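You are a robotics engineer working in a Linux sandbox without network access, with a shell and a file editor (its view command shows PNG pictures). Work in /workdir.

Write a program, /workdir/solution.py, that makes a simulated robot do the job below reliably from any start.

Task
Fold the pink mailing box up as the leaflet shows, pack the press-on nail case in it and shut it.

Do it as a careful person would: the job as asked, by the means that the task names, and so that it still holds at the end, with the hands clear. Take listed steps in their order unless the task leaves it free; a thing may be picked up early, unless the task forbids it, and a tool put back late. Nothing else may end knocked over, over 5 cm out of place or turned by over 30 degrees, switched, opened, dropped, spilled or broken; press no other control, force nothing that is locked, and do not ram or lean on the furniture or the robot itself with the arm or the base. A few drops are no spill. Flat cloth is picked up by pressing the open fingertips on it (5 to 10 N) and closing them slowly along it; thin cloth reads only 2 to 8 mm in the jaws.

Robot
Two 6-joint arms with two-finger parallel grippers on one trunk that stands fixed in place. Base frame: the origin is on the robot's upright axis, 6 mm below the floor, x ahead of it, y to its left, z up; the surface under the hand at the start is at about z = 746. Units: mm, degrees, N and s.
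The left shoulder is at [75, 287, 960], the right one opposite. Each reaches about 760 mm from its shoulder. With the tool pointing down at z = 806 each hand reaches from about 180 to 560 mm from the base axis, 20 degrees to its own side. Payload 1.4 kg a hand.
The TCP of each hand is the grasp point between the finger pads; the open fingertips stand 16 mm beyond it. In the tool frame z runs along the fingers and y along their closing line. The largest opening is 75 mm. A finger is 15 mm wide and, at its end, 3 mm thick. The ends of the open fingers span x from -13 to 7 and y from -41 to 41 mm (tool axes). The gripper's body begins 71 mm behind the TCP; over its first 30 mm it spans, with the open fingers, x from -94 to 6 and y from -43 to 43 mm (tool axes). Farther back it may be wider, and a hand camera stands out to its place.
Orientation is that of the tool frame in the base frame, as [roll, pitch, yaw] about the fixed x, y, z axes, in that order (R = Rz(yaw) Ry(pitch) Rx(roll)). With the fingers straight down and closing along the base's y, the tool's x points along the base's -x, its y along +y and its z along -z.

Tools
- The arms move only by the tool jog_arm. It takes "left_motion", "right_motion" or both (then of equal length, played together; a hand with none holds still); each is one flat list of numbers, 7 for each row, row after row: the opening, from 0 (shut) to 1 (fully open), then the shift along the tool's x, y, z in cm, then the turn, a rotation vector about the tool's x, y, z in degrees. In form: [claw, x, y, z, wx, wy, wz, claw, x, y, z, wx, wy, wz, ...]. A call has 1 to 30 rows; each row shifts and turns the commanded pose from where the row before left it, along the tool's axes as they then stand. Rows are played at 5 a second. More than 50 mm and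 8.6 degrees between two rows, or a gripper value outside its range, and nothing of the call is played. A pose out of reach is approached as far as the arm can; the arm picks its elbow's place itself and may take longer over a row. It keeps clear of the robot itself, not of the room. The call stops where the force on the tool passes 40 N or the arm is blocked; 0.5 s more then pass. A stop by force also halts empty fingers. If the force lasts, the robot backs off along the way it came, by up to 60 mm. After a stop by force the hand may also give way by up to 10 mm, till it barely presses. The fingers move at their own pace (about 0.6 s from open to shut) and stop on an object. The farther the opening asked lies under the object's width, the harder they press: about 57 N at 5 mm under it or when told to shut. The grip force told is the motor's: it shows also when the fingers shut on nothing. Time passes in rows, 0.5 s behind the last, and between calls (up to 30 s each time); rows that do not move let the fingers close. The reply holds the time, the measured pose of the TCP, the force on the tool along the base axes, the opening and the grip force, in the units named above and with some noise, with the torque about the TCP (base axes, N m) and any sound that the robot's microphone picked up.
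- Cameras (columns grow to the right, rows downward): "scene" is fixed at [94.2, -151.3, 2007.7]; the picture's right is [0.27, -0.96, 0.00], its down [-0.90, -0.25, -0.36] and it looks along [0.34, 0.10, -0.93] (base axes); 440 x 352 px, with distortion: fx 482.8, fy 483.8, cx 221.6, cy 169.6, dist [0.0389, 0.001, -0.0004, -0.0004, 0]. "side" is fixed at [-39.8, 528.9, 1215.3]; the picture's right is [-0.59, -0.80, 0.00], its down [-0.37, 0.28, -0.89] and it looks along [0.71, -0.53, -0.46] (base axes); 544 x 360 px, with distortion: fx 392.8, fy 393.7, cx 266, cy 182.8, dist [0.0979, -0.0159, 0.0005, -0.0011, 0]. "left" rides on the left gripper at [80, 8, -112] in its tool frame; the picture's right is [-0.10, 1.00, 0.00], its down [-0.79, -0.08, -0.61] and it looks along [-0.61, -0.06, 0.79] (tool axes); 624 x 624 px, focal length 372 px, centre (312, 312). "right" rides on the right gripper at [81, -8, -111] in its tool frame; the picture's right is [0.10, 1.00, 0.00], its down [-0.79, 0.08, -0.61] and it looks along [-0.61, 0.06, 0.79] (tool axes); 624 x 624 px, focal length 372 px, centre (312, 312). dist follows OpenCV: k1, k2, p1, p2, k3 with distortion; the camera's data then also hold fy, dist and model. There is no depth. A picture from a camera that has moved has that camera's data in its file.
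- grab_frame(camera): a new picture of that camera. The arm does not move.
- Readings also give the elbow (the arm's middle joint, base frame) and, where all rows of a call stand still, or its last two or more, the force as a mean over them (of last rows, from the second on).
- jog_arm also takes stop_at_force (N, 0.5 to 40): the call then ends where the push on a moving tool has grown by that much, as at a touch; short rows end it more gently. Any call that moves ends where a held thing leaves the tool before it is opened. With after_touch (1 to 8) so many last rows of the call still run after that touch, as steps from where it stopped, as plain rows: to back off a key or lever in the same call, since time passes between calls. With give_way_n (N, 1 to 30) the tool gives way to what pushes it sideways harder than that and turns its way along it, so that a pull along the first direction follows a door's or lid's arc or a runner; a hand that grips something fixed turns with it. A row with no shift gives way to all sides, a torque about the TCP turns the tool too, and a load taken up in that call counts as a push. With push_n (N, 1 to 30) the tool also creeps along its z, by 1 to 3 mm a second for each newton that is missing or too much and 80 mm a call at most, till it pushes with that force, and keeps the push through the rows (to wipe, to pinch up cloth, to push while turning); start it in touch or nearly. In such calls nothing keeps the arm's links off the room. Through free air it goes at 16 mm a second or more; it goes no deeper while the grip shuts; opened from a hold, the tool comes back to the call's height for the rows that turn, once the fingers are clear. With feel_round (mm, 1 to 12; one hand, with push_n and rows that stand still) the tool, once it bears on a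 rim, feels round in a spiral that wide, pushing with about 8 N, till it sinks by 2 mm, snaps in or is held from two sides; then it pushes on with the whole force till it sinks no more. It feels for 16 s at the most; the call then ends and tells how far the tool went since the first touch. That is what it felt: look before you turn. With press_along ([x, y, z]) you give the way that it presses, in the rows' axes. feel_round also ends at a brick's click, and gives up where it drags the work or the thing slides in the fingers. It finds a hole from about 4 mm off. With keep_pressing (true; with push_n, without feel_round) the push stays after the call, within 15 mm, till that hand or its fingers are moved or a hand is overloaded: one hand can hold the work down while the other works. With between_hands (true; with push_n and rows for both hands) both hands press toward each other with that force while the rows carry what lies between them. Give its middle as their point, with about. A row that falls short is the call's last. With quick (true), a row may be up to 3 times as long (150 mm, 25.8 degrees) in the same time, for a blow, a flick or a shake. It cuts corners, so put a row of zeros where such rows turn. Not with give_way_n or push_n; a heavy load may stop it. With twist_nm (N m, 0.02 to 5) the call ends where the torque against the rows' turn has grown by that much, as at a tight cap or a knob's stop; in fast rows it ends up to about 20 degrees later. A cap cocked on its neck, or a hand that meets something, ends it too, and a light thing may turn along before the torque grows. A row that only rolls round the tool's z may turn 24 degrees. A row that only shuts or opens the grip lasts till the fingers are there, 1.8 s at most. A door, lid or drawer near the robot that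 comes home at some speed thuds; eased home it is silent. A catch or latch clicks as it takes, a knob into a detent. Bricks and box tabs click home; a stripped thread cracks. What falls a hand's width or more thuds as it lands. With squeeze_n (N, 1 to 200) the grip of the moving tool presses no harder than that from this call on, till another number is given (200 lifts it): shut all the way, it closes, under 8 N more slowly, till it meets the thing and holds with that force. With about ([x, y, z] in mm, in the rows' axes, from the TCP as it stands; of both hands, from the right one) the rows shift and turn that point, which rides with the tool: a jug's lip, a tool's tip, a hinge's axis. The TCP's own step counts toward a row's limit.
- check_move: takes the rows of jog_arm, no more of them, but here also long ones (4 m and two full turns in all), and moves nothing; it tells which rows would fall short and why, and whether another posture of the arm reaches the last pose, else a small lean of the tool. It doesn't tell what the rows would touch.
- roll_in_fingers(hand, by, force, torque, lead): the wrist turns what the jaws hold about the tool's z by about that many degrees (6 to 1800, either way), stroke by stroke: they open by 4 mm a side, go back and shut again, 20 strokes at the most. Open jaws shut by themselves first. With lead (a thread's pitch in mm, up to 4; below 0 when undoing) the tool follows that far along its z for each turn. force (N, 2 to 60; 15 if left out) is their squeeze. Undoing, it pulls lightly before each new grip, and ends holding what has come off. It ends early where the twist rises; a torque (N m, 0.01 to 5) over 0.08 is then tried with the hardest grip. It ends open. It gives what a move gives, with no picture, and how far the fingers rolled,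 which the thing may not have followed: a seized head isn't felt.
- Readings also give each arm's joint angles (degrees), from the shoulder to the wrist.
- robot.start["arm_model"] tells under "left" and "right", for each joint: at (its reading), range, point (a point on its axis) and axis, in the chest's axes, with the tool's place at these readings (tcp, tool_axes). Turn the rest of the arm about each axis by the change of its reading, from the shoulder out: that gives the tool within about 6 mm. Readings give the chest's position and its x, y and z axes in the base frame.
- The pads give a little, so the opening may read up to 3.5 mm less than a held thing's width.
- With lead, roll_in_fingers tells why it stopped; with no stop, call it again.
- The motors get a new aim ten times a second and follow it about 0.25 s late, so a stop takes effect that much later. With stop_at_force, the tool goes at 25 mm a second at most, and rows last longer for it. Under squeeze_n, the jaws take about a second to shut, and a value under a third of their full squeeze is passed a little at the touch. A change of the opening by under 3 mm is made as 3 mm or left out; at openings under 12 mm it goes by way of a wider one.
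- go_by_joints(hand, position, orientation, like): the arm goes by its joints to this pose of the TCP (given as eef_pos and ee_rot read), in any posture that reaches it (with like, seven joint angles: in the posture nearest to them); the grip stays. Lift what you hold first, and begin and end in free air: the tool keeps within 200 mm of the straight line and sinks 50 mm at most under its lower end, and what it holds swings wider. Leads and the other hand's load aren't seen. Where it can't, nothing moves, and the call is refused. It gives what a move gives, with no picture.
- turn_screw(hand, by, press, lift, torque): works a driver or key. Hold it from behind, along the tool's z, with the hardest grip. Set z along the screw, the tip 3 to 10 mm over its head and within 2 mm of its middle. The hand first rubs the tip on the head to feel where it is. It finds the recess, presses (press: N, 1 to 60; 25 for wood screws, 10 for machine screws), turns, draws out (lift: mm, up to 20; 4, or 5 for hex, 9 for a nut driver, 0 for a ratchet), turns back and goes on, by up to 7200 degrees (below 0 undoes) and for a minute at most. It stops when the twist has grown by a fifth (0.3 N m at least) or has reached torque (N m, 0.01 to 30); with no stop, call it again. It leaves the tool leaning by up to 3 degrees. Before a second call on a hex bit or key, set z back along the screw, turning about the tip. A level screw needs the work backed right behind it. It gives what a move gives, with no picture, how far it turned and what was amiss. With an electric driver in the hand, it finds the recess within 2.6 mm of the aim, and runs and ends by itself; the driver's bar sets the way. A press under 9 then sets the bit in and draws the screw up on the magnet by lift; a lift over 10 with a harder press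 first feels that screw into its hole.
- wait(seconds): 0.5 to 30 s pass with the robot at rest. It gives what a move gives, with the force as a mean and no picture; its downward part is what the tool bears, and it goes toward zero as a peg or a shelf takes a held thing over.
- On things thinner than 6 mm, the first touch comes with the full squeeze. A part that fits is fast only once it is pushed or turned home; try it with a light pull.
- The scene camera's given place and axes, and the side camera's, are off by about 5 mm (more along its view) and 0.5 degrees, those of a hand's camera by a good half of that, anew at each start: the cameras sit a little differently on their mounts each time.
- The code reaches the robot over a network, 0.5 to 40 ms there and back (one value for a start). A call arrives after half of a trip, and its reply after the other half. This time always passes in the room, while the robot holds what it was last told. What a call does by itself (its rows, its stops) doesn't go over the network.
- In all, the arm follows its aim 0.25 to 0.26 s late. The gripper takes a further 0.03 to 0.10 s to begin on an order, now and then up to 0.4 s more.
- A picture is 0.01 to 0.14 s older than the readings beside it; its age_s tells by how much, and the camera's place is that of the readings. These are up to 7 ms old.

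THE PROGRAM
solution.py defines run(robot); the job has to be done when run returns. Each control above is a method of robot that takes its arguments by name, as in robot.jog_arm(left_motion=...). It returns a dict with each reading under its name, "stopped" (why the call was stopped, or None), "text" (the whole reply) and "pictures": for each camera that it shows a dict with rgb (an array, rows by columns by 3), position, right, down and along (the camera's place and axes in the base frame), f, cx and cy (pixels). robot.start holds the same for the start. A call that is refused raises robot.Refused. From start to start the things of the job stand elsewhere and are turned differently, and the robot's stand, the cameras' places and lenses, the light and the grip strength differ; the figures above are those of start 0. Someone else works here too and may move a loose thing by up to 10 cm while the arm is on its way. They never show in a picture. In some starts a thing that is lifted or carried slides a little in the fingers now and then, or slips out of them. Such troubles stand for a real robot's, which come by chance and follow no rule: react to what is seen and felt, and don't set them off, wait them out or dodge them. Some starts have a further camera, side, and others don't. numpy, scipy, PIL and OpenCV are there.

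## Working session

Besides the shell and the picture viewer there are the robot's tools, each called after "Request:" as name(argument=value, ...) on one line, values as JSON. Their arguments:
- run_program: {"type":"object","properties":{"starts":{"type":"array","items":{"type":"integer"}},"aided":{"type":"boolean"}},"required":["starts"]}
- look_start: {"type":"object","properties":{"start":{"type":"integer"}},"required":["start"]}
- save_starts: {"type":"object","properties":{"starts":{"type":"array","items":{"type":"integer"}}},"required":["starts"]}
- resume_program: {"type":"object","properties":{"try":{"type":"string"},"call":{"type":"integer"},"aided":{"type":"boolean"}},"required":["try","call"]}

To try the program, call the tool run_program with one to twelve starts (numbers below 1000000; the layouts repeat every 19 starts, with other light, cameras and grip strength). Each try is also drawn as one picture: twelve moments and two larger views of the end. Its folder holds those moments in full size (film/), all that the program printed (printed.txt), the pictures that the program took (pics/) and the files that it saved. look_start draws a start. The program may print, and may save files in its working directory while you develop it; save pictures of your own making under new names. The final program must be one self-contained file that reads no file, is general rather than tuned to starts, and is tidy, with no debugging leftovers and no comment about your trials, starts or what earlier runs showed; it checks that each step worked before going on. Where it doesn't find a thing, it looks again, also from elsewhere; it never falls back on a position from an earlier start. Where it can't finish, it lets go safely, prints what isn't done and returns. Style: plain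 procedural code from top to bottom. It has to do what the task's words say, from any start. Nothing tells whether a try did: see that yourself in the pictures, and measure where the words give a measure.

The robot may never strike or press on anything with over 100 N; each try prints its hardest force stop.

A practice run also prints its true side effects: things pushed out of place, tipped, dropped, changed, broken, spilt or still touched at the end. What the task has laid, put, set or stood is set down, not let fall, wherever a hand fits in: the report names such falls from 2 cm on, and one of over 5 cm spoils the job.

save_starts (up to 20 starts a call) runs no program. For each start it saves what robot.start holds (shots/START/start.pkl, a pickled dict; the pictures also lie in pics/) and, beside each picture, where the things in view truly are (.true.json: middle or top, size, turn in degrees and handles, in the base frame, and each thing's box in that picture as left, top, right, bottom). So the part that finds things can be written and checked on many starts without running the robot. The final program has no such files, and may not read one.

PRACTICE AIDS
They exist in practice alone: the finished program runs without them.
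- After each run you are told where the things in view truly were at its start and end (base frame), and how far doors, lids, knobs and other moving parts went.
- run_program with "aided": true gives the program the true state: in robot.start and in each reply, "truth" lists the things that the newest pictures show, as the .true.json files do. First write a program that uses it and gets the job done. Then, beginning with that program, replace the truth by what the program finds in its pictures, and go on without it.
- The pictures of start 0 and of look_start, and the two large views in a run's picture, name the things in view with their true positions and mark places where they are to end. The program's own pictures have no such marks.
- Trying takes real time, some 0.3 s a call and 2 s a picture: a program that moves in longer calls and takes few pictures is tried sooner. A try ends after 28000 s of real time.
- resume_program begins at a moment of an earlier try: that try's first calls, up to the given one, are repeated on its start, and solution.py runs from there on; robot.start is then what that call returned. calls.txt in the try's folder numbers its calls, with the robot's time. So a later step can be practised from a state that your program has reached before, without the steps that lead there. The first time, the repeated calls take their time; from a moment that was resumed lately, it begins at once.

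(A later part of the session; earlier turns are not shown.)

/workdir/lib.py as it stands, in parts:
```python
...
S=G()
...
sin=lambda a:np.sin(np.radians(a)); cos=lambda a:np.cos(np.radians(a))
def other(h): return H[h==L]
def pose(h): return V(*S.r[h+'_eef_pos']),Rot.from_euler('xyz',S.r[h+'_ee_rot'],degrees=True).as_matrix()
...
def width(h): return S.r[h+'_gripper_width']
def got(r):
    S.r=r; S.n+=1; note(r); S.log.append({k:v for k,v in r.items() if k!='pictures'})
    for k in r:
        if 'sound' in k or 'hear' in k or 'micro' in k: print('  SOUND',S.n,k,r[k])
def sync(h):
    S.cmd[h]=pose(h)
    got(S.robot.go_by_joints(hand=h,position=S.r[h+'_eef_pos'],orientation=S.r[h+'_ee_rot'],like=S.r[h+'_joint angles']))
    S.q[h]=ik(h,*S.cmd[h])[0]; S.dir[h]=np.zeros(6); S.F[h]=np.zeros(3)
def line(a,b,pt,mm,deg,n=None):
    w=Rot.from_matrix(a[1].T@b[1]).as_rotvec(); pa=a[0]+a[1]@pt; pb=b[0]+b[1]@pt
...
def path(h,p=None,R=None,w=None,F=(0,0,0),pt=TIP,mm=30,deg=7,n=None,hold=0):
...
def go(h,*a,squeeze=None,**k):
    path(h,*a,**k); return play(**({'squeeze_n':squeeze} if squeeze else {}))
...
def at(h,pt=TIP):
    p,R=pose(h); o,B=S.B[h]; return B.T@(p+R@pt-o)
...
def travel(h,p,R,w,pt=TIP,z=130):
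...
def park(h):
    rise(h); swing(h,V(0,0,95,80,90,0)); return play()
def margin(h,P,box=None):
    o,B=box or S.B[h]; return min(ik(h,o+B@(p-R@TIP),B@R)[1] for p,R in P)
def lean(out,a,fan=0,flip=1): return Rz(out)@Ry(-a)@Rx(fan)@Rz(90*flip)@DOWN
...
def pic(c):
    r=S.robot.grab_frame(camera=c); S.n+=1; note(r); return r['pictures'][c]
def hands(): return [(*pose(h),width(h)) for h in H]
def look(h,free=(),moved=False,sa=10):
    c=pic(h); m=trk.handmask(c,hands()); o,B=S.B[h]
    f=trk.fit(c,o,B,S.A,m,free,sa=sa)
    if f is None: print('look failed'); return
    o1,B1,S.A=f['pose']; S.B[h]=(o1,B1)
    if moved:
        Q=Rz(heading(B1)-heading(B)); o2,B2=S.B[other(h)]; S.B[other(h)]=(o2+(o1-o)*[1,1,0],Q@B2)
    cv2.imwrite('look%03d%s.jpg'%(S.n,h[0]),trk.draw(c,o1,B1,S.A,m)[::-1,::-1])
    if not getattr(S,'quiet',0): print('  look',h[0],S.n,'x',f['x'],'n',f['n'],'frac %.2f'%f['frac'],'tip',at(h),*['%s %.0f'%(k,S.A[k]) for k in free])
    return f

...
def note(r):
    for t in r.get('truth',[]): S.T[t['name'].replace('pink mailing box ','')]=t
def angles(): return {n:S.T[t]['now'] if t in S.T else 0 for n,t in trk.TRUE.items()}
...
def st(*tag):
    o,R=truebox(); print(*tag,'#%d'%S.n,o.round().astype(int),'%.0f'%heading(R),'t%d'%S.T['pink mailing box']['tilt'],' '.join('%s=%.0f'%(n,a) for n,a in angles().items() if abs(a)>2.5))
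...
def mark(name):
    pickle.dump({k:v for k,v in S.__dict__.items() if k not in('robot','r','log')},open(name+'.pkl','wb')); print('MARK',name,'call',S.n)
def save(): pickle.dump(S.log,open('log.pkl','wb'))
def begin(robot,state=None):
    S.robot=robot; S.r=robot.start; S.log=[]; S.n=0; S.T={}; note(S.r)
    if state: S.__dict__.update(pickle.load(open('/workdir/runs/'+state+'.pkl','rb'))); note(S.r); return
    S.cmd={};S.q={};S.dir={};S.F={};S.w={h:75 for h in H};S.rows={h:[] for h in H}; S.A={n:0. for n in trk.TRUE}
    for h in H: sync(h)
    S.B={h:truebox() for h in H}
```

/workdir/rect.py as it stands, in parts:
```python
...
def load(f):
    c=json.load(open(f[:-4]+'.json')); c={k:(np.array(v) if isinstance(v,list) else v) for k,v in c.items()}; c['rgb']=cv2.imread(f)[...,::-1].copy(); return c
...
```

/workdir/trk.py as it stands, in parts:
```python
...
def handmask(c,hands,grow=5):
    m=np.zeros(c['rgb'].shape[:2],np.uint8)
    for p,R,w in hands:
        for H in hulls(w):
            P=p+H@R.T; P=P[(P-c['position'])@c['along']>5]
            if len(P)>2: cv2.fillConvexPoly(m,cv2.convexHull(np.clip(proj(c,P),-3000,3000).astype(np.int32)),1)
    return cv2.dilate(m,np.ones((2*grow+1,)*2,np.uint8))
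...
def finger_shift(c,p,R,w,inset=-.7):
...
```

View /workdir/start0/pics/000_scene.png

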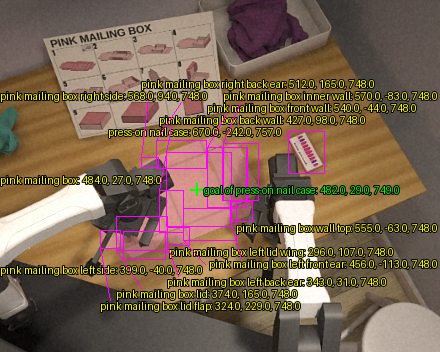

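View /workdir/start0/pics/000_side.png

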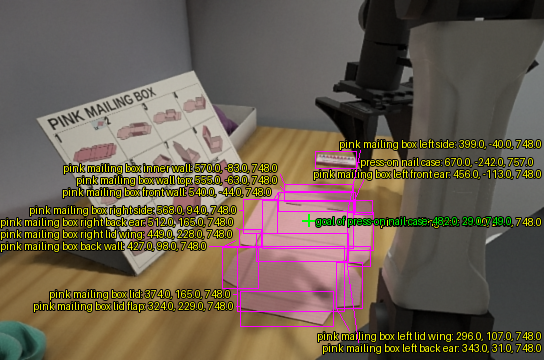

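```bash
cd /workdir; cat shots/0/pics/000_scene.true.json | head -c 6000; ls tmp | head -80; ls runs
```

```text
{"time_s": 0.0, "things": [{"name": "pink mailing box", "centre": [484.0, 27.0, 748.0], "size": [173.0, 138.0, 3.0], "yaw": 38.0, "tilt": 0, "foot_top_z": [746.0, 749.0], "box": [166, 152, 231, 226]}, {"name": "press-on nail case", "centre": [670.0, -242.0, 757.0], "size": [112.0, 54.0, 22.0], "yaw": -140.0, "tilt": 0, "foot_top_z": [746.0, 768.0], "box": [288, 131, 324, 173]}, {"name": "pink mailing box inside", "top": [482.0, 29.0, 749.0], "size": [146.0, 101.0], "yaw": 38.0}, {"name": "pink mailing box left lid wing", "centre": [296.0, 107.0, 748.0], "handles": [[281.0, 108.0, 748.0]], "moves": "turns", "axis": [-0.62, 0.78, 0.0], "pivot": [310.0, 115.0, 748.0], "now": 0.0, "shut_open": [90.0, 0.0], "box": [123, 231, 165, 259]}, {"name": "pink mailing box left front ear", "centre": [456.0, -113.0, 748.0], "handles": [[476.0, -123.0, 748.0]], "moves": "turns", "axis": [-0.78, -0.62, 0.0], "pivot": [439.0, -92.0, 748.0], "now": -0.0, "shut_open": [90.0, 0.0], "box": [230, 201, 252, 221]}, {"name": "pink mailing box left side", "centre": [399.0, -40.0, 748.0], "moves": "turns", "axis": [-0.62, 0.78, 0.0], "pivot": [416.0, -26.0, 748.0], "now": 0.0, "shut_open": [90.0, 0.0], "box": [183, 208, 236, 240]}, {"name": "pink mailing box left back ear", "centre": [343.0, 31.0, 748.0], "handles": [[339.0, 51.0, 748.0]], "moves": "turns", "axis": [0.78, 0.62, 0.0], "pivot": [357.0, 11.0, 748.0], "now": 0.0, "shut_open": [90.0, 0.0], "box": [167, 227, 189, 245]}, {"name": "pink mailing box lid", "centre": [374.0, 165.0, 748.0], "moves": "turns", "axis": [0.78, 0.62, 0.0], "pivot": [414.0, 115.0, 748.0], "now": 0.0, "shut_open": [90.0, 0.0], "box": [116, 216, 167, 250]},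 {"name": "pink mailing box lid flap", "centre": [324.0, 229.0, 748.0], "handles": [[318.0, 237.0, 748.0]], "moves": "turns", "axis": [0.78, 0.62, 0.0], "pivot": [335.0, 216.0, 748.0], "now": 0.0, "shut_open": [90.0, 0.0], "box": [100, 230, 120, 248]}, {"name": "pink mailing box back wall", "centre": [427.0, 98.0, 748.0], "moves": "turns", "axis": [0.78, 0.62, 0.0], "pivot": [441.0, 81.0, 748.0], "now": -0.0, "shut_open": [90.0, 0.0], "box": [159, 190, 183, 232]}, {"name": "pink mailing box front wall", "centre": [540.0, -44.0, 748.0], "moves": "turns", "axis": [-0.78, -0.62, 0.0], "pivot": [526.0, -27.0, 748.0], "now": -0.0, "shut_open": [90.0, 0.0], "box": [207, 147, 246, 207]}, {"name": "pink mailing box wall top", "centre": [555.0, -63.0, 748.0], "moves": "turns", "axis": [-0.78, -0.62, 0.0], "pivot": [553.0, -61.0, 748.0], "now": -0.0, "shut_open": [90.0, 0.0], "box": [222, 147, 247, 200]}, {"name": "pink mailing box inner wall", "centre": [570.0, -83.0, 748.0], "handles": [[579.0, -93.0, 748.0]], "moves": "turns", "axis": [-0.78, -0.62, 0.0], "pivot": [557.0, -66.0, 748.0], "now": 0.0, "shut_open": [90.0, 0.0], "box": [223, 143, 258, 200]}, {"name": "pink mailing box right lid wing", "centre": [449.0, 228.0, 748.0], "handles": [[452.0, 243.0, 748.0]], "moves": "turns", "axis": [0.62, -0.78, 0.0], "pivot": [438.0, 216.0, 748.0], "now": 0.0, "shut_open": [90.0, 0.0]}, {"name": "pink mailing box right back ear", "centre": [512.0, 165.0, 748.0], "handles": [[498.0, 176.0, 748.0]], "moves": "turns", "axis": [0.78, 0.62, 0.0], "pivot": [528.0, 146.0, 748.0], "now": 0.0, "shut_open": [90.0, 0.0], "box": [141, 157, 158, 167]}, {"name": "pink mailing box right side", "centre": [568.0, 94.0, 748.0], "moves": "turns", "axis": [0.62, -0.78, 0.0], "pivot": [551.0, 81.0, 748.0],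 "now": 0.0, "shut_open": [90.0, 0.0], "box": [156, 140, 206, 168]}]}a.png
all.png
all_left.png
all_side.png
b.png
colX.pkl
s0.png
002_start17
003_start17
004_start0
005_start0
006_start0
007_start0
008_start0
009_start0
010_start0
011_start4
012_start4
013_start4
014_start4
015_start16
016_start16
016_start8
```

```bash
cd /workdir; python - <<'E'
s=open('lib.py').read()
s=s.replace("""    c=pic(h); m=trk.handmask(c,hands()); o,B=S.B[h]
""","""    c=pic(h); p,R=pose(h)
    if width(h)>40 and len(S.cam[h])<5:
        x,q,e=trk.finger_shift(c,p,R,width(h))
        if q>.6 and e<1.5: S.cam[h].append(x)
    if S.cam[h]: c['position']=c['position']+R@np.median(S.cam[h],0)
    m=trk.handmask(c,hands()); o,B=S.B[h]
""")
s=s.replace("""    r=S.robot.grab_frame(camera=c); S.n+=1; note(r); return r['pictures'][c]""","""    r=S.robot.grab_frame(camera=c); S.n+=1; note(r); return {k:np.array(v) if isinstance(v,list) else v for k,v in r['pictures'][c].items()}""")
s=s.replace("S.cmd={};S.q={};","S.cam={h:[] for h in H};S.cmd={};S.q={};")
s=s.replace("""    S.cmd[h]=pose(h)
    got(S.robot.go_by_joints(hand=h,position=S.r[h+'_eef_pos'],orientation=S.r[h+'_ee_rot'],like=S.r[h+'_joint angles']))
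""","""    S.cmd[h]=pose(h)
    try: got(S.robot.go_by_joints(hand=h,position=S.r[h+'_eef_pos'],orientation=S.r[h+'_ee_rot'],like=S.r[h+'_joint angles']))
    except S.robot.Refused as e: S.n+=1; print('  sync refused',str(e)[:80])
""")
open('lib.py','w').write(s)
E
cat > steps.py <<'E'
from lib import *
CREASE={'sideL':((-86.5,0),180,43),'sideR':((86.5,0),0,43),'inner':((0,-119),-90,41),'wingL':((-82,190),180,34),'wingR':((82,190),0,34),'flap':((0,240),90,35)}
UP=V(0,0,1)
def rest(a): return max(0,.57*a-5)
def choose(name,leans=(-8,20,42),hands=H,box=None):
    p,out,wd=CREASE[name]; p=V(*p,3)
    opts=[(margin(h,[(p,lean(out,a,fan,flip)) for a in leans],box),h,fan,flip) for h in hands for fan in (0,10,-10,20,-20,30,-30) for flip in (1,-1)]
    m,h,fan,flip=max(opts,key=lambda o:min(o[0],8)-abs(o[2])/8+o[0]/100)
    return min(m,8)-abs(fan)/8,h,fan,flip
def fold(name,h,fan,flip,top,d,S1=8,S2=14,S3=12):
    p,out,wd=CREASE[name]; u=V(cos(out),sin(out),0); C=V(*p,3); P=C-2*u
    R=lambda a:lean(out,a,fan,flip); side=-np.sign(R(0)[:,1]@u); x=6*np.sign(-R(0)[2,0]) if fan else 0
    pt=lambda w:V(x,side*w/2,16); w0=wd+13; F=(0,0,-22); tr=lambda:' %.0f/%.0f'%(angles()[name],width(h))
    uz=lambda p:'(%.1f %.1f)'%((p-V(*CREASE[name][0],0))@u,p[2])
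    travel(h,P+55*UP,R(-4),w0,pt(w0)); look(h,moved=True)
    for i in range(3):
        go(h,P+14*UP,R(-4),w0,pt=pt(w0),mm=15); look(h,(name,) if i else ())
        path(h,P+2*UP,pt=pt(w0),mm=6,hold=1); go(h,P,F=F,pt=pt(w0),n=3)
        go(h,P,R(-4),0,F,pt(wd),n=2,hold=5,squeeze=S1); w=width(h); s='%s %s fan%d in%s out%s:'%(name,h[0],fan,uz(at(h,pt(w))),uz(at(h,pt(-w))))+tr()
        go(h,P,R(15),0,F,pt(w),deg=4,squeeze=S2); s+=tr()
        if width(h)>wd-12: go(h,P,R(38),0,F,pt(w),deg=4); s+=tr()
        held=width(h)>wd-12
        go(h,P,None,w0,(0,0,-3),pt(w0),n=3,hold=2); print(s,'rest %.0f'%angles()[name])
        if held: break
    S.A[name]=rest(42); P=C-d*u; w0=min(75,wd+d+10)
    go(h,P+14*UP,R(-3),w0,pt=pt(w0),mm=12); look(h,(name,)); s='   est %.0f:'%S.A[name]
    path(h,P+2*UP,pt=pt(w0),mm=6,hold=1); go(h,P,F=F,pt=pt(w0),n=3)
    go(h,P,R(-3),0,F,pt(wd+d-3),n=2,hold=5,squeeze=S3); s+=tr()
    e=wd*sin(S.A[name])+2
    for th in (35,55,80,105,top):
        if th<100:
            E=V(d+wd*cos(th),wd*sin(th)); a=np.degrees(np.arctan2(E[1],E[0])-np.arcsin(e/np.linalg.norm(E))); w=E@[cos(a),sin(a)]; cmd=w-12
        else: a=35; w=(d*sin(min(th,140))+.5)/sin(min(th,140)-a); cmd=w
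        go(h,P,R(a),cmd,F,pt(w),deg=3,hold=1); s+=' |%.0f,%.0f'%(a,w)+tr()
    if top>140:
        for a in (25,15,8): go(h,P,R(a),cmd,F,pt(w),deg=3,hold=1); s+=' |%.0f'%a+tr()
    S.A[name]=rest(top); go(h,P,R(35),None,F,pt(w),deg=5); go(h,P,None,d+20,(0,0,-3),pt(d+20),n=4,hold=1); go(h,P+55*UP,R(10),pt=pt(d+20)); print(s,'rest %.0f'%angles()[name])
    look(h,(name,),True); print('   est %.0f'%S.A[name])
E
cat > solution.py <<'E'
import sys; sys.path.insert(0,'/workdir')
from steps import *
def run(robot):
    begin(robot); S.quiet=1; last=None
    for n,top,d in (('sideL',136,24),('sideR',136,24),('wingL',175,34),('wingR',175,34),('flap',175,34)):
        m,h,fan,flip=choose(n)
        if last!=h: park(other(h))
        last=h; fold(n,h,fan,flip,top,d); mark(n)
    st('end'); print(S.cam); save()
E
```

```text
(no output)
```

Request:
run_program(starts=[1], aided=true)

```text
start 1: the program ran to its end; ended at 216 s after 160 calls; force stops 0; side effects: none; picture: runs/017_start1/film.png
truly, at the start (base frame, mm): pink mailing box middle [491.0, 52.0, 736.0], turned 46.0 degrees; press-on nail case middle [602.0, -168.0, 746.0], turned 167.0 degrees; pink mailing box inside top [490.0, 53.0, 738.0], turned 46.0 degrees; pink mailing box left lid wing middle [294.0, 105.0, 736.0], turned to 0.0 degrees (shut 90.0, open 0.0); pink mailing box lid middle [364.0, 174.0, 736.0], turned to 0.0 degrees (shut 90.0, open 0.0); pink mailing box left back ear middle [352.0, 36.0, 736.0], turned to 0.0 degrees (shut 90.0, open 0.0); pink mailing box lid flap middle [305.0, 230.0, 736.0], turned to 0.0 degrees (shut 90.0, open 0.0); pink mailing box back wall middle [426.0, 115.0, 736.0], turned to -0.0 degrees (shut 90.0, open 0.0); pink mailing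 box left side middle [417.0, -26.0, 736.0], turned to 0.0 degrees (shut 90.0, open 0.0); pink mailing box left front ear middle [484.0, -90.0, 736.0], turned to -0.0 degrees (shut 90.0, open 0.0); pink mailing box right lid wing middle [430.0, 247.0, 736.0], turned to 0.0 degrees (shut 90.0, open 0.0); pink mailing box right back ear middle [501.0, 192.0, 736.0], turned to 0.0 degrees (shut 90.0, open 0.0); pink mailing box right side middle [566.0, 130.0, 736.0], turned to 0.0 degrees (shut 90.0, open 0.0); pink mailing box front wall middle [557.0, -11.0, 736.0], turned to -0.0 degrees (shut 90.0, open 0.0); pink mailing box wall top middle [575.0, -28.0, 736.0], turned to -0.0 degrees (shut 90.0, open 0.0); pink mailing box inner wall middle [593.0, -45.0, 736.0], turned to 0.0 degrees (shut 90.0, open 0.0)
truly, at the end (base frame, mm): pink mailing box middle [474.0, 28.0, 736.0], turned 48.0 degrees; press-on nail case middle [602.0, -168.0, 746.0], turned 167.0 degrees; pink mailing box inside top [472.0, 29.0, 738.0], turned 48.0 degrees; pink mailing box lid flap middle [285.0, 201.0, 743.0], turned to 21.8 degrees (shut 90.0, open 0.0); pink mailing box lid middle [344.0, 147.0, 736.0], turned to 0.0 degrees (shut 90.0, open 0.0); pink mailing box right lid wing middle [406.0, 219.0, 745.0], turned to 32.9 degrees (shut 90.0, open 0.0); pink mailing box left lid wing middle [281.0, 82.0, 750.0], turned to 59.9 degrees (shut 90.0, open 0.0); pink mailing box back wall middle [407.0, 89.0, 736.0], turned to -0.0 degrees (shut 90.0, open 0.0); pink mailing box right back ear middle [479.0, 167.0, 745.0], turned to 0.1 degrees (shut 90.0, open 0.0); pink mailing box left back ear middle [337.0, 12.0, 748.0], turned to 0.0 degrees (shut 90.0, open 0.0); pink mailing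 box right side middle [545.0, 107.0, 745.0], turned to 25.0 degrees (shut 90.0, open 0.0); pink mailing box left side middle [403.0, -49.0, 748.0], turned to 33.4 degrees (shut 90.0, open 0.0); pink mailing box front wall middle [541.0, -33.0, 736.0], turned to 0.0 degrees (shut 90.0, open 0.0); pink mailing box right front ear middle [614.0, 44.0, 745.0], turned to 0.0 degrees (shut 90.0, open 0.0); pink mailing box left front ear middle [472.0, -111.0, 748.0], turned to 0.0 degrees (shut 90.0, open 0.0); pink mailing box wall top middle [559.0, -50.0, 736.0], turned to -0.0 degrees (shut 90.0, open 0.0)
truly, parts that move: pink mailing box left lid wing turns from 90 (shut) to 0 (open) degrees: 0 at the start, 0 to 114.2 on the way, 59.9 at the end; pink mailing box lid turns from 90 (shut) to 0 (open) degrees: 0 at the start, -0.1 to 0.1 on the way, 0 at the end; pink mailing box left back ear turns from 90 (shut) to 0 (open) degrees: 0 at the start, 0 to 0 on the way, 0 at the end; pink mailing box lid flap turns from 90 (shut) to 0 (open) degrees: 0 at the start, 0 to 43.5 on the way, 21.8 at the end; pink mailing box back wall turns from 90 (shut) to 0 (open) degrees: -0 at the start, -0.1 to 0.2 on the way, -0 at the end; pink mailing box left side turns from 90 (shut) to 0 (open) degrees: 0 at the start, 0 to 63.9 on the way, 33.4 at the end; pink mailing box left front ear turns from 90 (shut) to 0 (open) degrees: -0 at the start, -0 to -0 on the way, 0 at the end; pink mailing box right lid wing turns from 90 (shut) to 0 (open) degrees: 0 at the start, 0 to 66.1 on the way, 32.9 at the end
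sideL l fan20 in(-0.6 -0.4) out(53.0 -2.7): 0/54 0/31 rest 0
sideL l fan20 in(-1.4 -1.6) out(49.8 -3.8): 0/51 0/26 rest 0
sideL l fan20 in(0.5 -2.0) out(45.3 -4.2): 0/45 18/42 41/39 rest 14
   est 15: 14/62 |11,63 35/59 |24,59 54/54 |39,51 64/40 |35,25 59/38 |35,17 59/38 rest 34
   est 38
MARK sideL call 37
sideR l fan-20 in(-1.4 -1.2) out(41.3 -3.7): -0/43 18/42 38/39 rest 13
   est 13: 13/63 |12,63 35/59 |25,59 49/49 |41,52 49/40 |35,25 46/39 |35,17 46/39 rest 25
   est 59
MARK sideR call 59
wingL l fan0 in(1.3 2.2) out(35.2 0.4): 0/34 20/33 8/6 rest 8
wingL l fan0 in(0.5 -1.8) out(33.6 -3.8): 8/33 22/33 44/31 rest 18
   est 19: 18/63 |6,64 34/61 |15,59 53/56 |26,50 75/44 |35,35 88/36 |35,23 114/22 |25 107/22 |15 99/22 |8 92/22 rest 60
   est 63
MARK wingL call 91
wingR l fan0 in(-3.8 1.1) out(31.7 -1.1): 0/36 19/35 41/31 rest 15
   est 16: 15/66 |8,64 36/62 |17,59 52/54 |28,51 59/40 |35,35 66/36 |35,23 66/35 |25 48/30 |15 38/30 |8 32/30 rest 33
   est 95
MARK wingR call 116
  ! 121  ["row 7 (row 7: the arm would meet the robot's body; short by 5.0 mm and 1.0 degrees)"]
  ! 123  ["row 1 (row 1: the arm would meet the robot's body; short by 17.0 mm and 2.0 degrees)"]
flap l fan-10 in(9.9 4.7) out(33.9 4.1): 0/24 0/0 rest 0
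  ! 129  ["row 5 (row 5: the arm would meet the robot's body; short by 8.0 mm and 2.0 degrees)"]
  ! 131  ["row 1 (row 1: the arm would meet the robot's body; short by 11.0 mm and 2.0 degrees)"]
flap l fan-10 in(7.6 4.9) out(35.5 3.1): 0/28 0/6 rest 0
  ! 137  ["row 5 (row 5: the arm would meet the robot's body; short by 13.0 mm and 3.0 degrees)"]
  ! 139  ["row 1 (row 1: the arm would meet the robot's body; short by 11.0 mm and 2.0 degrees)"]
flap l fan-10 in(8.1 5.5) out(35.6 4.0): 0/28 0/0 rest 0
  ! 145  ["row 6 (row 6: the arm would meet the robot's body; short by 28.0 mm and 6.0 degrees)"]
  ! 147  ["row 1 (row 1: the arm would meet the robot's body; short by 5.0 mm and 1.0 degrees)"]
   est 22: 1/56 |4,64 10/53 |13,59 26/52 |24,51 44/48 |35,35 22/38 |35,23 22/24 |25 22/24 |15 22/24 |8 22/24 rest 22
   est 94
MARK flap call 160
end #160 [474  28 734] 48 t0 flap=22 sideL=33 wingL=60 sideR=25 wingR=33
{'left': [array([ 3.3, -0.2, -1.2]), array([ 3.1, -0.2, -1.4]), array([ 3. , -0.5, -0.5]), array([ 2.6, -0.5, -1.1]), array([ 3.4, -0.1, -1.9])], 'right': []}
```

```bash
cd /workdir; python - <<'E'
s=open('steps.py').read()
i=s.index('def fold(')
s=s[:i]+'''def fold(name,h,fan,flip,top,d,S1=7,S2=14,S3=6,S4=10,A=35):
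    p,out,wd=CREASE[name]; u=V(cos(out),sin(out),0); C=V(*p,3); P=C-2*u
    R=lambda a:lean(out,a,fan,flip); side=-np.sign(R(0)[:,1]@u); x=6*np.sign(-R(0)[2,0]) if fan else 0
    pt=lambda w:V(x,side*w/2,16); w0=wd+9; F=(0,0,-22); tr=lambda:' %.0f/%.0f'%(angles()[name],width(h))
    travel(h,P+55*UP,R(-4),w0,pt(w0)); look(h,moved=True)
    for i in range(3):
        go(h,P+14*UP,R(-4.5),w0,pt=pt(w0),mm=15); look(h,(name,) if i else ())
        path(h,P+2*UP,pt=pt(w0),mm=6,hold=1); go(h,P,F=F,pt=pt(w0),n=3); s='%s %s fan%d:'%(name,h[0],fan)
        for a in (-4.5,-3,-1.5,0,1.5):
            go(h,P,R(a),0,F,pt(wd),n=1,hold=3,squeeze=S1); w=width(h); s+=tr()
            if w<wd+3: break
        go(h,P,R(15),0,F,pt(w),deg=4,squeeze=S2); s+=' >'+tr()
        if width(h)>wd-12: go(h,P,R(38),0,F,pt(w),deg=4); s+=tr()
        held=width(h)>wd-12
        go(h,P,None,w0+4,(0,0,-3),pt(w0+4),n=3,hold=2); print(s,'rest %.0f'%angles()[name])
        if held: break
    S.A[name]=rest(42); P=C-d*u; w0=75
    go(h,P+14*UP,R(-1),w0,pt=pt(w0),mm=12); look(h,(name,)); s='   est %.0f:'%S.A[name]
    path(h,P+2*UP,pt=pt(w0),mm=6,hold=1); go(h,P,F=F,pt=pt(w0),n=3)
    go(h,P,R(-1),0,F,pt(wd+d-3),n=2,hold=4,squeeze=S3); s+=tr(); slid=lambda a:'(%.0f)'%((V(wd*cos(angles()[name]),wd*sin(angles()[name]))@[cos(a),sin(a)]-width(h))/cos(a)+d)
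    e=wd*sin(S.A[name])+2
    for th in (35,55,75,95,110,90+A):
        E=V(d+wd*cos(th),wd*sin(th)); a=min(A,np.degrees(np.arctan2(E[1],E[0])-np.arcsin(e/np.linalg.norm(E)))); w=E@[cos(a),sin(a)]
        go(h,P,R(a),w-8,F,pt(w),deg=3,hold=1,squeeze=S3 if th<100 else S4); s+=' |%.0f,%.0f'%(a,w)+tr()+slid(a)
    th=min(top,140); w=(d*sin(th)+.5)/sin(th-A); go(h,P,R(A),w-1,F,pt(w),hold=3); s+=' |%.0f'%w+tr()
    if top>140:
        for a in (25,15,8): go(h,P,R(a),None,F,pt(w),deg=3,hold=1); s+=' |%.0f'%a+tr()
    S.A[name]=rest(top); go(h,P,R(35),None,F,pt(w),deg=5); go(h,P,None,d+20,(0,0,-3),pt(d+20),n=4,hold=1); go(h,P+55*UP,R(10),pt=pt(d+20)); print(s,'rest %.0f'%angles()[name])
    S.A[name]=angles()[name]; look(h,(name,),True); print('   est %.0f'%S.A[name])
'''
open('steps.py','w').write(s)
E
cat > solution.py <<'E'
import sys; sys.path.insert(0,'/workdir')
from steps import *
def run(robot):
    begin(robot); S.quiet=1; last=None
    T=(('sideL',136,29),('sideR',136,29)) if S.B[L][0][0]<450 else (('wingL',175,38),('wingR',175,38),('flap',175,38))
    for n,top,d in T:
        m,h,fan,flip=choose(n)
        if last!=h: park(other(h))
        last=h; fold(n,h,fan,flip,top,d); mark(n)
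    st('end'); save()
E
```

```text
(no output)
```

Request:
run_program(starts=[7,16], aided=true)

```text
start 7: the program ran to its end; ended at 124 s after 94 calls; force stops 0; side effects: none; picture: runs/018_start7/film.png
truly, at the start (base frame, mm): pink mailing box middle [517.0, 9.0, 734.0], turned 48.0 degrees; press-on nail case middle [643.0, -288.0, 744.0], turned -94.0 degrees; pink mailing box inside top [515.0, 11.0, 736.0], turned 48.0 degrees; pink mailing box left lid wing middle [318.0, 56.0, 734.0], turned to 0.0 degrees (shut 90.0, open 0.0); pink mailing box lid flap middle [325.0, 182.0, 734.0], turned to 0.0 degrees (shut 90.0, open 0.0); pink mailing box lid middle [386.0, 127.0, 734.0], turned to 0.0 degrees (shut 90.0, open 0.0); pink mailing box left back ear middle [377.0, -10.0, 734.0], turned to 0.0 degrees (shut 90.0, open 0.0); pink mailing box back wall middle [449.0, 70.0, 734.0], turned to -0.0 degrees (shut 90.0, open 0.0); pink mailing box right lid wing middle [449.0, 202.0, 734.0], turned to 0.0 degrees (shut 90.0, open 0.0); pink mailing box right back ear middle [522.0, 150.0, 734.0], turned to 0.0 degrees (shut 90.0, open 0.0); pink mailing box left side middle [444.0, -71.0, 734.0], turned to 0.0 degrees (shut 90.0, open 0.0); pink mailing box right side middle [589.0, 90.0, 734.0], turned to 0.0 degrees (shut 90.0, open 0.0); pink mailing box front wall middle [584.0, -51.0, 734.0], turned to -0.0 degrees (shut 90.0, open 0.0); pink mailing box left front ear middle [513.0, -133.0, 734.0], turned to -0.0 degrees (shut 90.0, open 0.0); pink mailing box wall top middle [602.0, -68.0, 734.0], turned to -0.0 degrees (shut 90.0, open 0.0); pink mailing box right front ear middle [658.0, 28.0, 734.0], turned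 to -0.0 degrees (shut 90.0, open 0.0)
truly, at the end (base frame, mm): pink mailing box middle [544.0, -16.0, 735.0], turned 48.0 degrees; press-on nail case middle [643.0, -288.0, 744.0], turned -94.0 degrees; pink mailing box inside top [543.0, -15.0, 736.0], turned 48.0 degrees; pink mailing box lid flap middle [357.0, 156.0, 745.0], turned to 36.5 degrees (shut 90.0, open 0.0); pink mailing box lid middle [414.0, 103.0, 734.0], turned to 0.0 degrees (shut 90.0, open 0.0); pink mailing box left lid wing middle [348.0, 34.0, 743.0], turned to 32.0 degrees (shut 90.0, open 0.0); pink mailing box right lid wing middle [476.0, 175.0, 744.0], turned to 34.9 degrees (shut 90.0, open 0.0); pink mailing box back wall middle [477.0, 46.0, 735.0], turned to -0.0 degrees (shut 90.0, open 0.0); pink mailing box left back ear middle [405.0, -35.0, 735.0], turned to 0.0 degrees (shut 90.0, open 0.0); pink mailing box right back ear middle [551.0, 125.0, 735.0], turned to 0.0 degrees (shut 90.0, open 0.0); pink mailing box left side middle [471.0, -96.0, 735.0], turned to 0.0 degrees (shut 90.0, open 0.0); pink mailing box right side middle [617.0, 64.0, 735.0], turned to 0.0 degrees (shut 90.0, open 0.0); pink mailing box front wall middle [611.0, -77.0, 735.0], turned to -0.0 degrees (shut 90.0, open 0.0); pink mailing box left front ear middle [540.0, -158.0, 735.0], turned to 0.0 degrees (shut 90.0, open 0.0); pink mailing box right front ear middle [686.0, 2.0, 735.0], turned to 0.0 degrees (shut 90.0, open 0.0); pink mailing box wall top middle [630.0, -94.0, 734.0], turned to 0.0 degrees (shut 90.0, open 0.0)
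truly, parts that move: pink mailing box left lid wing turns from 90 (shut) to 0 (open) degrees: 0 at the start, 0 to 66.9 on the way, 32 at the end; pink mailing box lid flap turns from 90 (shut) to 0 (open) degrees: 0 at the start, 0 to 75.5 on the way, 36.5 at the end; pink mailing box lid turns from 90 (shut) to 0 (open) degrees: 0 at the start, 0 to 0.1 on the way, 0 at the end; pink mailing box left back ear turns from 90 (shut) to 0 (open) degrees: 0 at the start, 0 to 0 on the way, 0 at the end; pink mailing box back wall turns from 90 (shut) to 0 (open) degrees: -0 at the start, -0.1 to -0 on the way, -0 at the end; pink mailing box right lid wing turns from 90 (shut) to 0 (open) degrees: 0 at the start, 0 to 69.1 on the way, 34.9 at the end; pink mailing box right back ear turns from 90 (shut) to 0 (open) degrees: 0 at the start, 0 to 0 on the way, 0 at the end; pink mailing box left side turns from 90 (shut) to 0 (open) degrees: 0 at the start, 0 to 0 on the way, 0 at the end
wingL l fan0: 0/32 > 19/32 41/32 rest 15
   est 16: 15/70 |7,68 31/66(2) |16,63 45/60(6) |24,56 58/53(10) |31,47 67/46(16) |35,40 58/35(33) |35,31 52/32(39) |26 52/32 |25 43/32 |15 33/32 |8 26/32 rest 32
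   est 32
MARK wingL call 30
wingR l fan0: 0/34 > 18/33 40/32 rest 15
   est 13: 14/71 |8,68 34/66(2) |17,63 51/60(4) |25,56 60/51(12) |33,48 68/45(18) |35,40 69/41(22) |35,31 65/38(27) |26 66/38 |25 51/38 |15 36/31 |8 30/31 rest 35
   est 35
MARK wingR call 57
  ! 59  ['row 18 (row 18: the arm would meet the other arm; short by 22.0 mm and 2.0 degrees)']
  ! 62  ['row 1 (row 1: the arm would meet the other arm; short by 10.0 mm and 1.0 degrees)']
  ! 65  ['row 1 (row 1: the arm would meet the other arm; short by 14.0 mm and 1.0 degrees)']
flap r fan-20: 0/13 > 0/0 rest -0
flap r fan-20: 0/38 > 18/35 41/31 rest 16
   est 16: 18/67 |7,69 33/64(6) |16,64 49/59(7) |24,57 65/50(12) |31,48 76/43(17) |35,40 62/32(37) |35,31 59/31(39) |26 59/31 |25 50/31 |15 40/31 |8 34/31 rest 36
   est 38
MARK flap call 94
end #94 [544 -16 734] 48 t0 flap=36 wingL=32 wingR=35

start 16: the program ran to its end; ended at 82 s after 62 calls; force stops 0; side effects: none; picture: runs/018_start16/film.png
truly, at the start (base frame, mm): pink mailing box middle [347.0, 76.0, 744.0], turned 40.0 degrees; press-on nail case middle [381.0, -203.0, 754.0], turned 118.0 degrees; pink mailing box inside top [346.0, 77.0, 746.0], turned 40.0 degrees; pink mailing box back wall middle [288.0, 145.0, 744.0], turned to -0.0 degrees (shut 90.0, open 0.0); pink mailing box left front ear middle [325.0, -65.0, 744.0], turned to -0.0 degrees (shut 90.0, open 0.0); pink mailing box right back ear middle [371.0, 214.0, 744.0], turned to 0.0 degrees (shut 90.0, open 0.0); pink mailing box lid middle [233.0, 210.0, 744.0], turned to 0.0 degrees (shut 90.0, open 0.0); pink mailing box left back ear middle [206.0, 74.0, 744.0], turned to 0.0 degrees (shut 90.0, open 0.0); pink mailing box right side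 middle [429.0, 146.0, 744.0], turned to 0.0 degrees (shut 90.0, open 0.0); pink mailing box right lid wing middle [306.0, 276.0, 744.0], turned to 0.0 degrees (shut 90.0, open 0.0); pink mailing box left side middle [265.0, 6.0, 744.0], turned to 0.0 degrees (shut 90.0, open 0.0); pink mailing box left lid wing middle [156.0, 148.0, 744.0], turned to 0.0 degrees (shut 90.0, open 0.0); pink mailing box front wall middle [406.0, 7.0, 744.0], turned to -0.0 degrees (shut 90.0, open 0.0); pink mailing box inner wall middle [438.0, -31.0, 744.0], turned to 0.0 degrees (shut 90.0, open 0.0); pink mailing box wall top middle [422.0, -12.0, 744.0], turned to -0.0 degrees (shut 90.0, open 0.0); pink mailing box lid flap middle [180.0, 272.0, 744.0], turned to 0.0 degrees (shut 90.0, open 0.0)
truly, at the end (base frame, mm): pink mailing box middle [331.0, 67.0, 744.0], turned 40.0 degrees; press-on nail case middle [381.0, -203.0, 754.0], turned 118.0 degrees; pink mailing box inside top [330.0, 68.0, 746.0], turned 40.0 degrees; pink mailing box right side middle [411.0, 135.0, 756.0], turned to 32.6 degrees (shut 90.0, open 0.0); pink mailing box right back ear middle [352.0, 204.0, 756.0], turned to 0.0 degrees (shut 90.0, open 0.0); pink mailing box right front ear middle [471.0, 64.0, 756.0], turned to 0.2 degrees (shut 90.0, open 0.0); pink mailing box back wall middle [272.0, 136.0, 744.0], turned to -0.0 degrees (shut 90.0, open 0.0); pink mailing box front wall middle [390.0, -2.0, 744.0], turned to 0.2 degrees (shut 90.0, open 0.0); pink mailing box wall top middle [406.0, -21.0, 744.0], turned to -0.0 degrees (shut 90.0, open 0.0); pink mailing box inner wall middle [422.0, -40.0, 744.0], turned to -0.0 degrees (shut 90.0, open 0.0); pink mailing box right lid wing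 middle [290.0, 267.0, 744.0], turned to 0.1 degrees (shut 90.0, open 0.0); pink mailing box lid middle [217.0, 201.0, 744.0], turned to 0.0 degrees (shut 90.0, open 0.0); pink mailing box left side middle [252.0, 0.0, 756.0], turned to 34.5 degrees (shut 90.0, open 0.0); pink mailing box left back ear middle [194.0, 68.0, 756.0], turned to 0.0 degrees (shut 90.0, open 0.0); pink mailing box left front ear middle [312.0, -71.0, 756.0], turned to -0.0 degrees (shut 90.0, open 0.0); leaflet middle [668.0, 216.0, 875.0], turned -60.0 degrees
truly, parts that move: pink mailing box back wall turns from 90 (shut) to 0 (open) degrees: -0 at the start, -0 to 0.1 on the way, -0 at the end; pink mailing box left front ear turns from 90 (shut) to 0 (open) degrees: -0 at the start, -0 to -0 on the way, -0 at the end; pink mailing box right back ear turns from 90 (shut) to 0 (open) degrees: 0 at the start, 0 to 0 on the way, 0 at the end; pink mailing box lid turns from 90 (shut) to 0 (open) degrees: 0 at the start, -0.1 to 0 on the way, 0 at the end; pink mailing box left back ear turns from 90 (shut) to 0 (open) degrees: 0 at the start, 0 to 0 on the way, 0 at the end; pink mailing box right side turns from 90 (shut) to 0 (open) degrees: 0 at the start, 0 to 66.8 on the way, 32.6 at the end; pink mailing box right lid wing turns from 90 (shut) to 0 (open) degrees: 0 at the start, 0 to 0.1 on the way, 0.1 at the end; pink mailing box left side turns from 90 (shut) to 0 (open) degrees: 0 at the start, 0 to 69.8 on the way, 34.5 at the end
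sideL l fan0: 0/42 > 18/41 41/39 rest 15
   est 14: 15/69 |11,68 33/65(3) |22,63 53/58(6) |33,56 70/51(9) |35,45 69/47(15) |35,35 66/45(19) |35,24 66/44(20) |21 67/44 rest 35
   est 36
MARK sideL call 27
sideR l fan0: 0/46 2/46 3/46 5/46 6/46 > 20/45 9/23 rest 9
sideR l fan0: 9/44 > 28/40 50/39 rest 21
   est 20: 21/70 |7,67 36/66(1) |18,62 52/56(8) |29,55 65/49(13) |35,45 67/42(22) |35,35 60/37(31) |35,24 60/37(31) |21 61/37 rest 33
   est 33
MARK sideR call 62
end #62 [331  67 742] 41 t0 sideL=34 sideR=33
```

```bash
cd /workdir; cat > lg.py <<'E'
import pickle,sys,numpy as np
from scipy.spatial.transform import Rotation as Rot
from ak import *
np.set_printoptions(precision=1,suppress=True,linewidth=200)
run,h,yaw,a,b=sys.argv[1],sys.argv[2],float(sys.argv[3]),int(sys.argv[4]),int(sys.argv[5])
Lg=pickle.load(open('runs/%s/log.pkl'%run,'rb')); B=Rz(yaw)
for i,r in list(enumerate(Lg))[a:b]:
    p=np.array(r[h+'_eef_pos']); R=Rot.from_euler('xyz',r[h+'_ee_rot'],degrees=True).as_matrix(); w=r[h+'_gripper_width']
    T={t['name']:t for t in r.get('truth',[])}; o=np.array(T['pink mailing box']['centre']) if 'pink mailing box' in T else np.zeros(3)
    print(i,'t%.0f'%r['time_s'],'tips',B.T@(p+R@[0,w/2,16]-o),B.T@(p+R@[0,-w/2,16]-o),'w',w,'gf',r[h+'_gripper_force'],'F',B.T@r[h+'_wrist_force'],'T',(B.T@r[h+'_torque']*10),'box',B.T@o)
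E
python lg.py 018_start16 left 40 3 24
```

```text
3 t6 tips [-84.2   1.4  57.6] [-136.     1.2   53.8] w 52.0 gf 0.0 F [ 0.9 -0.1  0.7] T [0.5 0.5 0.4] box [ 314.7 -164.8  744. ]
4 t8 tips [-88.4   8.2  14.7] [-140.4    8.3   13.9] w 52.0 gf 0.2 F [1.2 1.2 1.4] T [ 0.5  0.3 -0.1] box [ 314.7 -164.8  744. ]
5 t10 tips [-91.1   8.7  -2.6] [-142.6    8.8   -1.4] w 51.5 gf 0.0 F [ 4.6  0.3 23.4] T [-0.9  2.7  0.2] box [ 314.7 -164.8  744. ]
6 t11 tips [-89.9   8.7  -1.9] [-131.7    8.9   -1.3] w 41.8 gf 6.5 F [ 0.4 -0.5 21. ] T [ 0.3 -5.6  0.1] box [ 311.9 -165.1  744. ]
7 t12 tips [-86.9   6.3   1.4] [-125.8    6.3   14.5] w 41.0 gf 11.8 F [-0.6  1.5 22.3] T [-1.8 -6.8  0. ] box [ 311.9 -165.1  744. ]
8 t15 tips [-86.    3.1   5.6] [-115.2    3.2   31.8] w 39.2 gf 9.0 F [ 0.2  1.7 25.2] T [-1.4 -4.5  0. ] box [ 311.9 -165.1  744. ]
9 t16 tips [-90.    3.2   8.5] [-130.1    2.5   47.3] w 55.8 gf 0.1 F [ 2.3 -2.7  5.8] T [-0.3 -1.1 -0.2] box [ 311.9 -165.1  744. ]
10 t18 tips [-67.5   6.5   9.7] [-142.2    6.6   14. ] w 74.8 gf 0.0 F [ 0.2 -0.2 -0.2] T [-0.2  0.1  0. ] box [ 323.  -162.7  744. ]
11 t20 tips [-61.5   9.   -3.4] [-136.3    9.1    1.2] w 75.0 gf 0.1 F [ 0.6  1.  21.9] T [ 0.5 -8.5  0.2] box [ 323.  -162.7  744. ]
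12 t22 tips [-61.6   8.8  -3.4] [-130.3    8.5    0. ] w 68.8 gf 4.5 F [-0.5  2.2 21.6] T [-0.2 -8.  -1.4] box [ 323.  -162.7  744. ]
13 t23 tips [-62.1   7.7  -0.7] [-125.5    7.6   14.4] w 65.2 gf 4.8 F [-1.9  1.5 22.9] T [-1.  -8.5 -0.3] box [ 323.  -162.7  744. ]
14 t25 tips [-63.5   6.4   2.1] [-116.1    6.1   27. ] w 58.2 gf 7.6 F [-0.5  1.6 22.4] T [-1.2 -6.  -0.2] box [ 323.  -162.7  744. ]
15 t26 tips [-64.2   4.7   4.3] [-105.1    4.4   35.1] w 51.2 gf 6.3 F [-0.9  1.8 22.8] T [-1.4 -2.6 -0.4] box [ 323.  -162.7  744. ]
16 t28 tips [-69.3   4.2   4.6] [-105.4    3.9   35. ] w 47.2 gf 3.9 F [-1.5  1.2 23.5] T [-1.8 -2.6 -1. ] box [ 326.6 -163.1  744. ]
17 t29 tips [-72.4   3.6   4.8] [-106.2    2.9   34.2] w 44.8 gf 7.6 F [-3.5  1.9 24.3] T [-2.1 -2.2 -1.4] box [ 327.2 -162.3  744. ]
18 t30 tips [-72.1   3.5   4.7] [-105.6    2.8   34. ] w 44.5 gf 7.4 F [-4.6  1.2 24.9] T [-2.4 -2.1 -1.2] box [ 327.2 -162.3  744. ]
19 t31 tips [-72.    3.2   4.6] [-105.4    2.5   34. ] w 44.5 gf 6.8 F [-3.5  0.2 25.7] T [-1.8 -1.7 -1.5] box [ 327.2 -162.3  744. ]
20 t32 tips [-72.7   3.8   4.6] [-106.1    3.    34. ] w 44.5 gf 6.5 F [-3.  -0.1 24.9] T [-2.  -1.9 -0.7] box [ 328. -163.  744.]
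21 t33 tips [-75.6   4.4   8.4] [-112.     3.1   40.4] w 48.5 gf 0.1 F [-0.4 -2.2  3.5] T [-0.3 -0.5  0. ] box [ 328. -163.  744.]
22 t35 tips [-66.8   6.4  54.3] [-113.9    5.4   65.8] w 48.5 gf 0.2 F [-0.4 -1.5 -0.6] T [-0.2  0.1 -0.4] box [ 332.1 -161.2  744. ]
23 t38 tips [134.4   8.4  41.3] [83.4  6.9 48.6] w 51.5 gf 0.0 F [0.4 0.2 0.5] T [ 0.5  0.1 -0.5] box [ 332.1 -161.2  744. ]
```

```bash
cd /workdir; python - <<'E'
s=open('steps.py').read()
i=s.index("    S.A[name]=rest(42); P=C-d*u; w0=75")
s=s[:i]+'''    S.A[name]=rest(42); slid=lambda a:'(%.0f)'%((V(wd*cos(angles()[name]),wd*sin(angles()[name]))@[cos(a),sin(a)]-width(h))/cos(a)+d)
    for i in range(3):
        d=min(dmax,70-wd*cos(S.A[name])); P=C-d*u
        go(h,P+14*UP,R(-2),75,pt=pt(75),mm=12); look(h,(name,)); s='   est %.0f d %.0f:'%(S.A[name],d); d=min(dmax,70-wd*cos(S.A[name])); P=C-d*u
        path(h,P+2*UP,pt=pt(75),mm=6,hold=1); go(h,P,F=F,pt=pt(75),n=3)
        w=d+wd*cos(S.A[name]); last=S.A[name]>26; shut=d*cos(A)+1
        for a in ((-2,8,16,24,30,A) if last else (-2,14,28)):
            go(h,P,R(a),max(shut,d*cos(a)-3),F,pt(w),deg=3,hold=3 if a<0 else 1,squeeze=S3); w=width(h); s+=' |%.0f'%a+tr()+slid(a); w-=4
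        if last and width(h)<shut+5: break
        path(h,P,None,75,(0,0,-3),pt(75),n=3,hold=1); S.A[name]=rest(65); print(s)
    r=min(wd-6,d*sin(A)+2)
    for th in [t for t in (135,150,163) if t<top-5]+[top]:
        E=V(d+r*cos(th)+1.5*sin(th),r*sin(th)-1.5*cos(th)-1.5); a=min(A,np.degrees(np.arctan2(E[1],E[0]))); w=np.linalg.norm(E)
        go(h,P,R(a),w-2,F,pt(w),deg=3,hold=2,squeeze=S4); s+=' |%.0f,%.0f'%(a,w)+tr()
    S.A[name]=rest(top); go(h,P,R(30),d+20,(0,0,-6),pt(d+20),n=6,hold=1); go(h,P+55*UP,R(10),pt=pt(d+20)); print(s,'rest %.0f'%angles()[name])
    S.A[name]=angles()[name]; look(h,(name,),True); print('   est %.0f'%S.A[name])
'''
s=s.replace("top,d,S1=7,S2=14,S3=6,S4=10","top,dmax,S1=7,S2=14,S3=8,S4=11")
open('steps.py','w').write(s)
s=open('solution.py').read()
s=s.replace("136,29","136,36").replace("175,38","178,44").replace(",('flap',178,44)",",")
open('solution.py','w').write(s)
E
```

```text
(no output)
```

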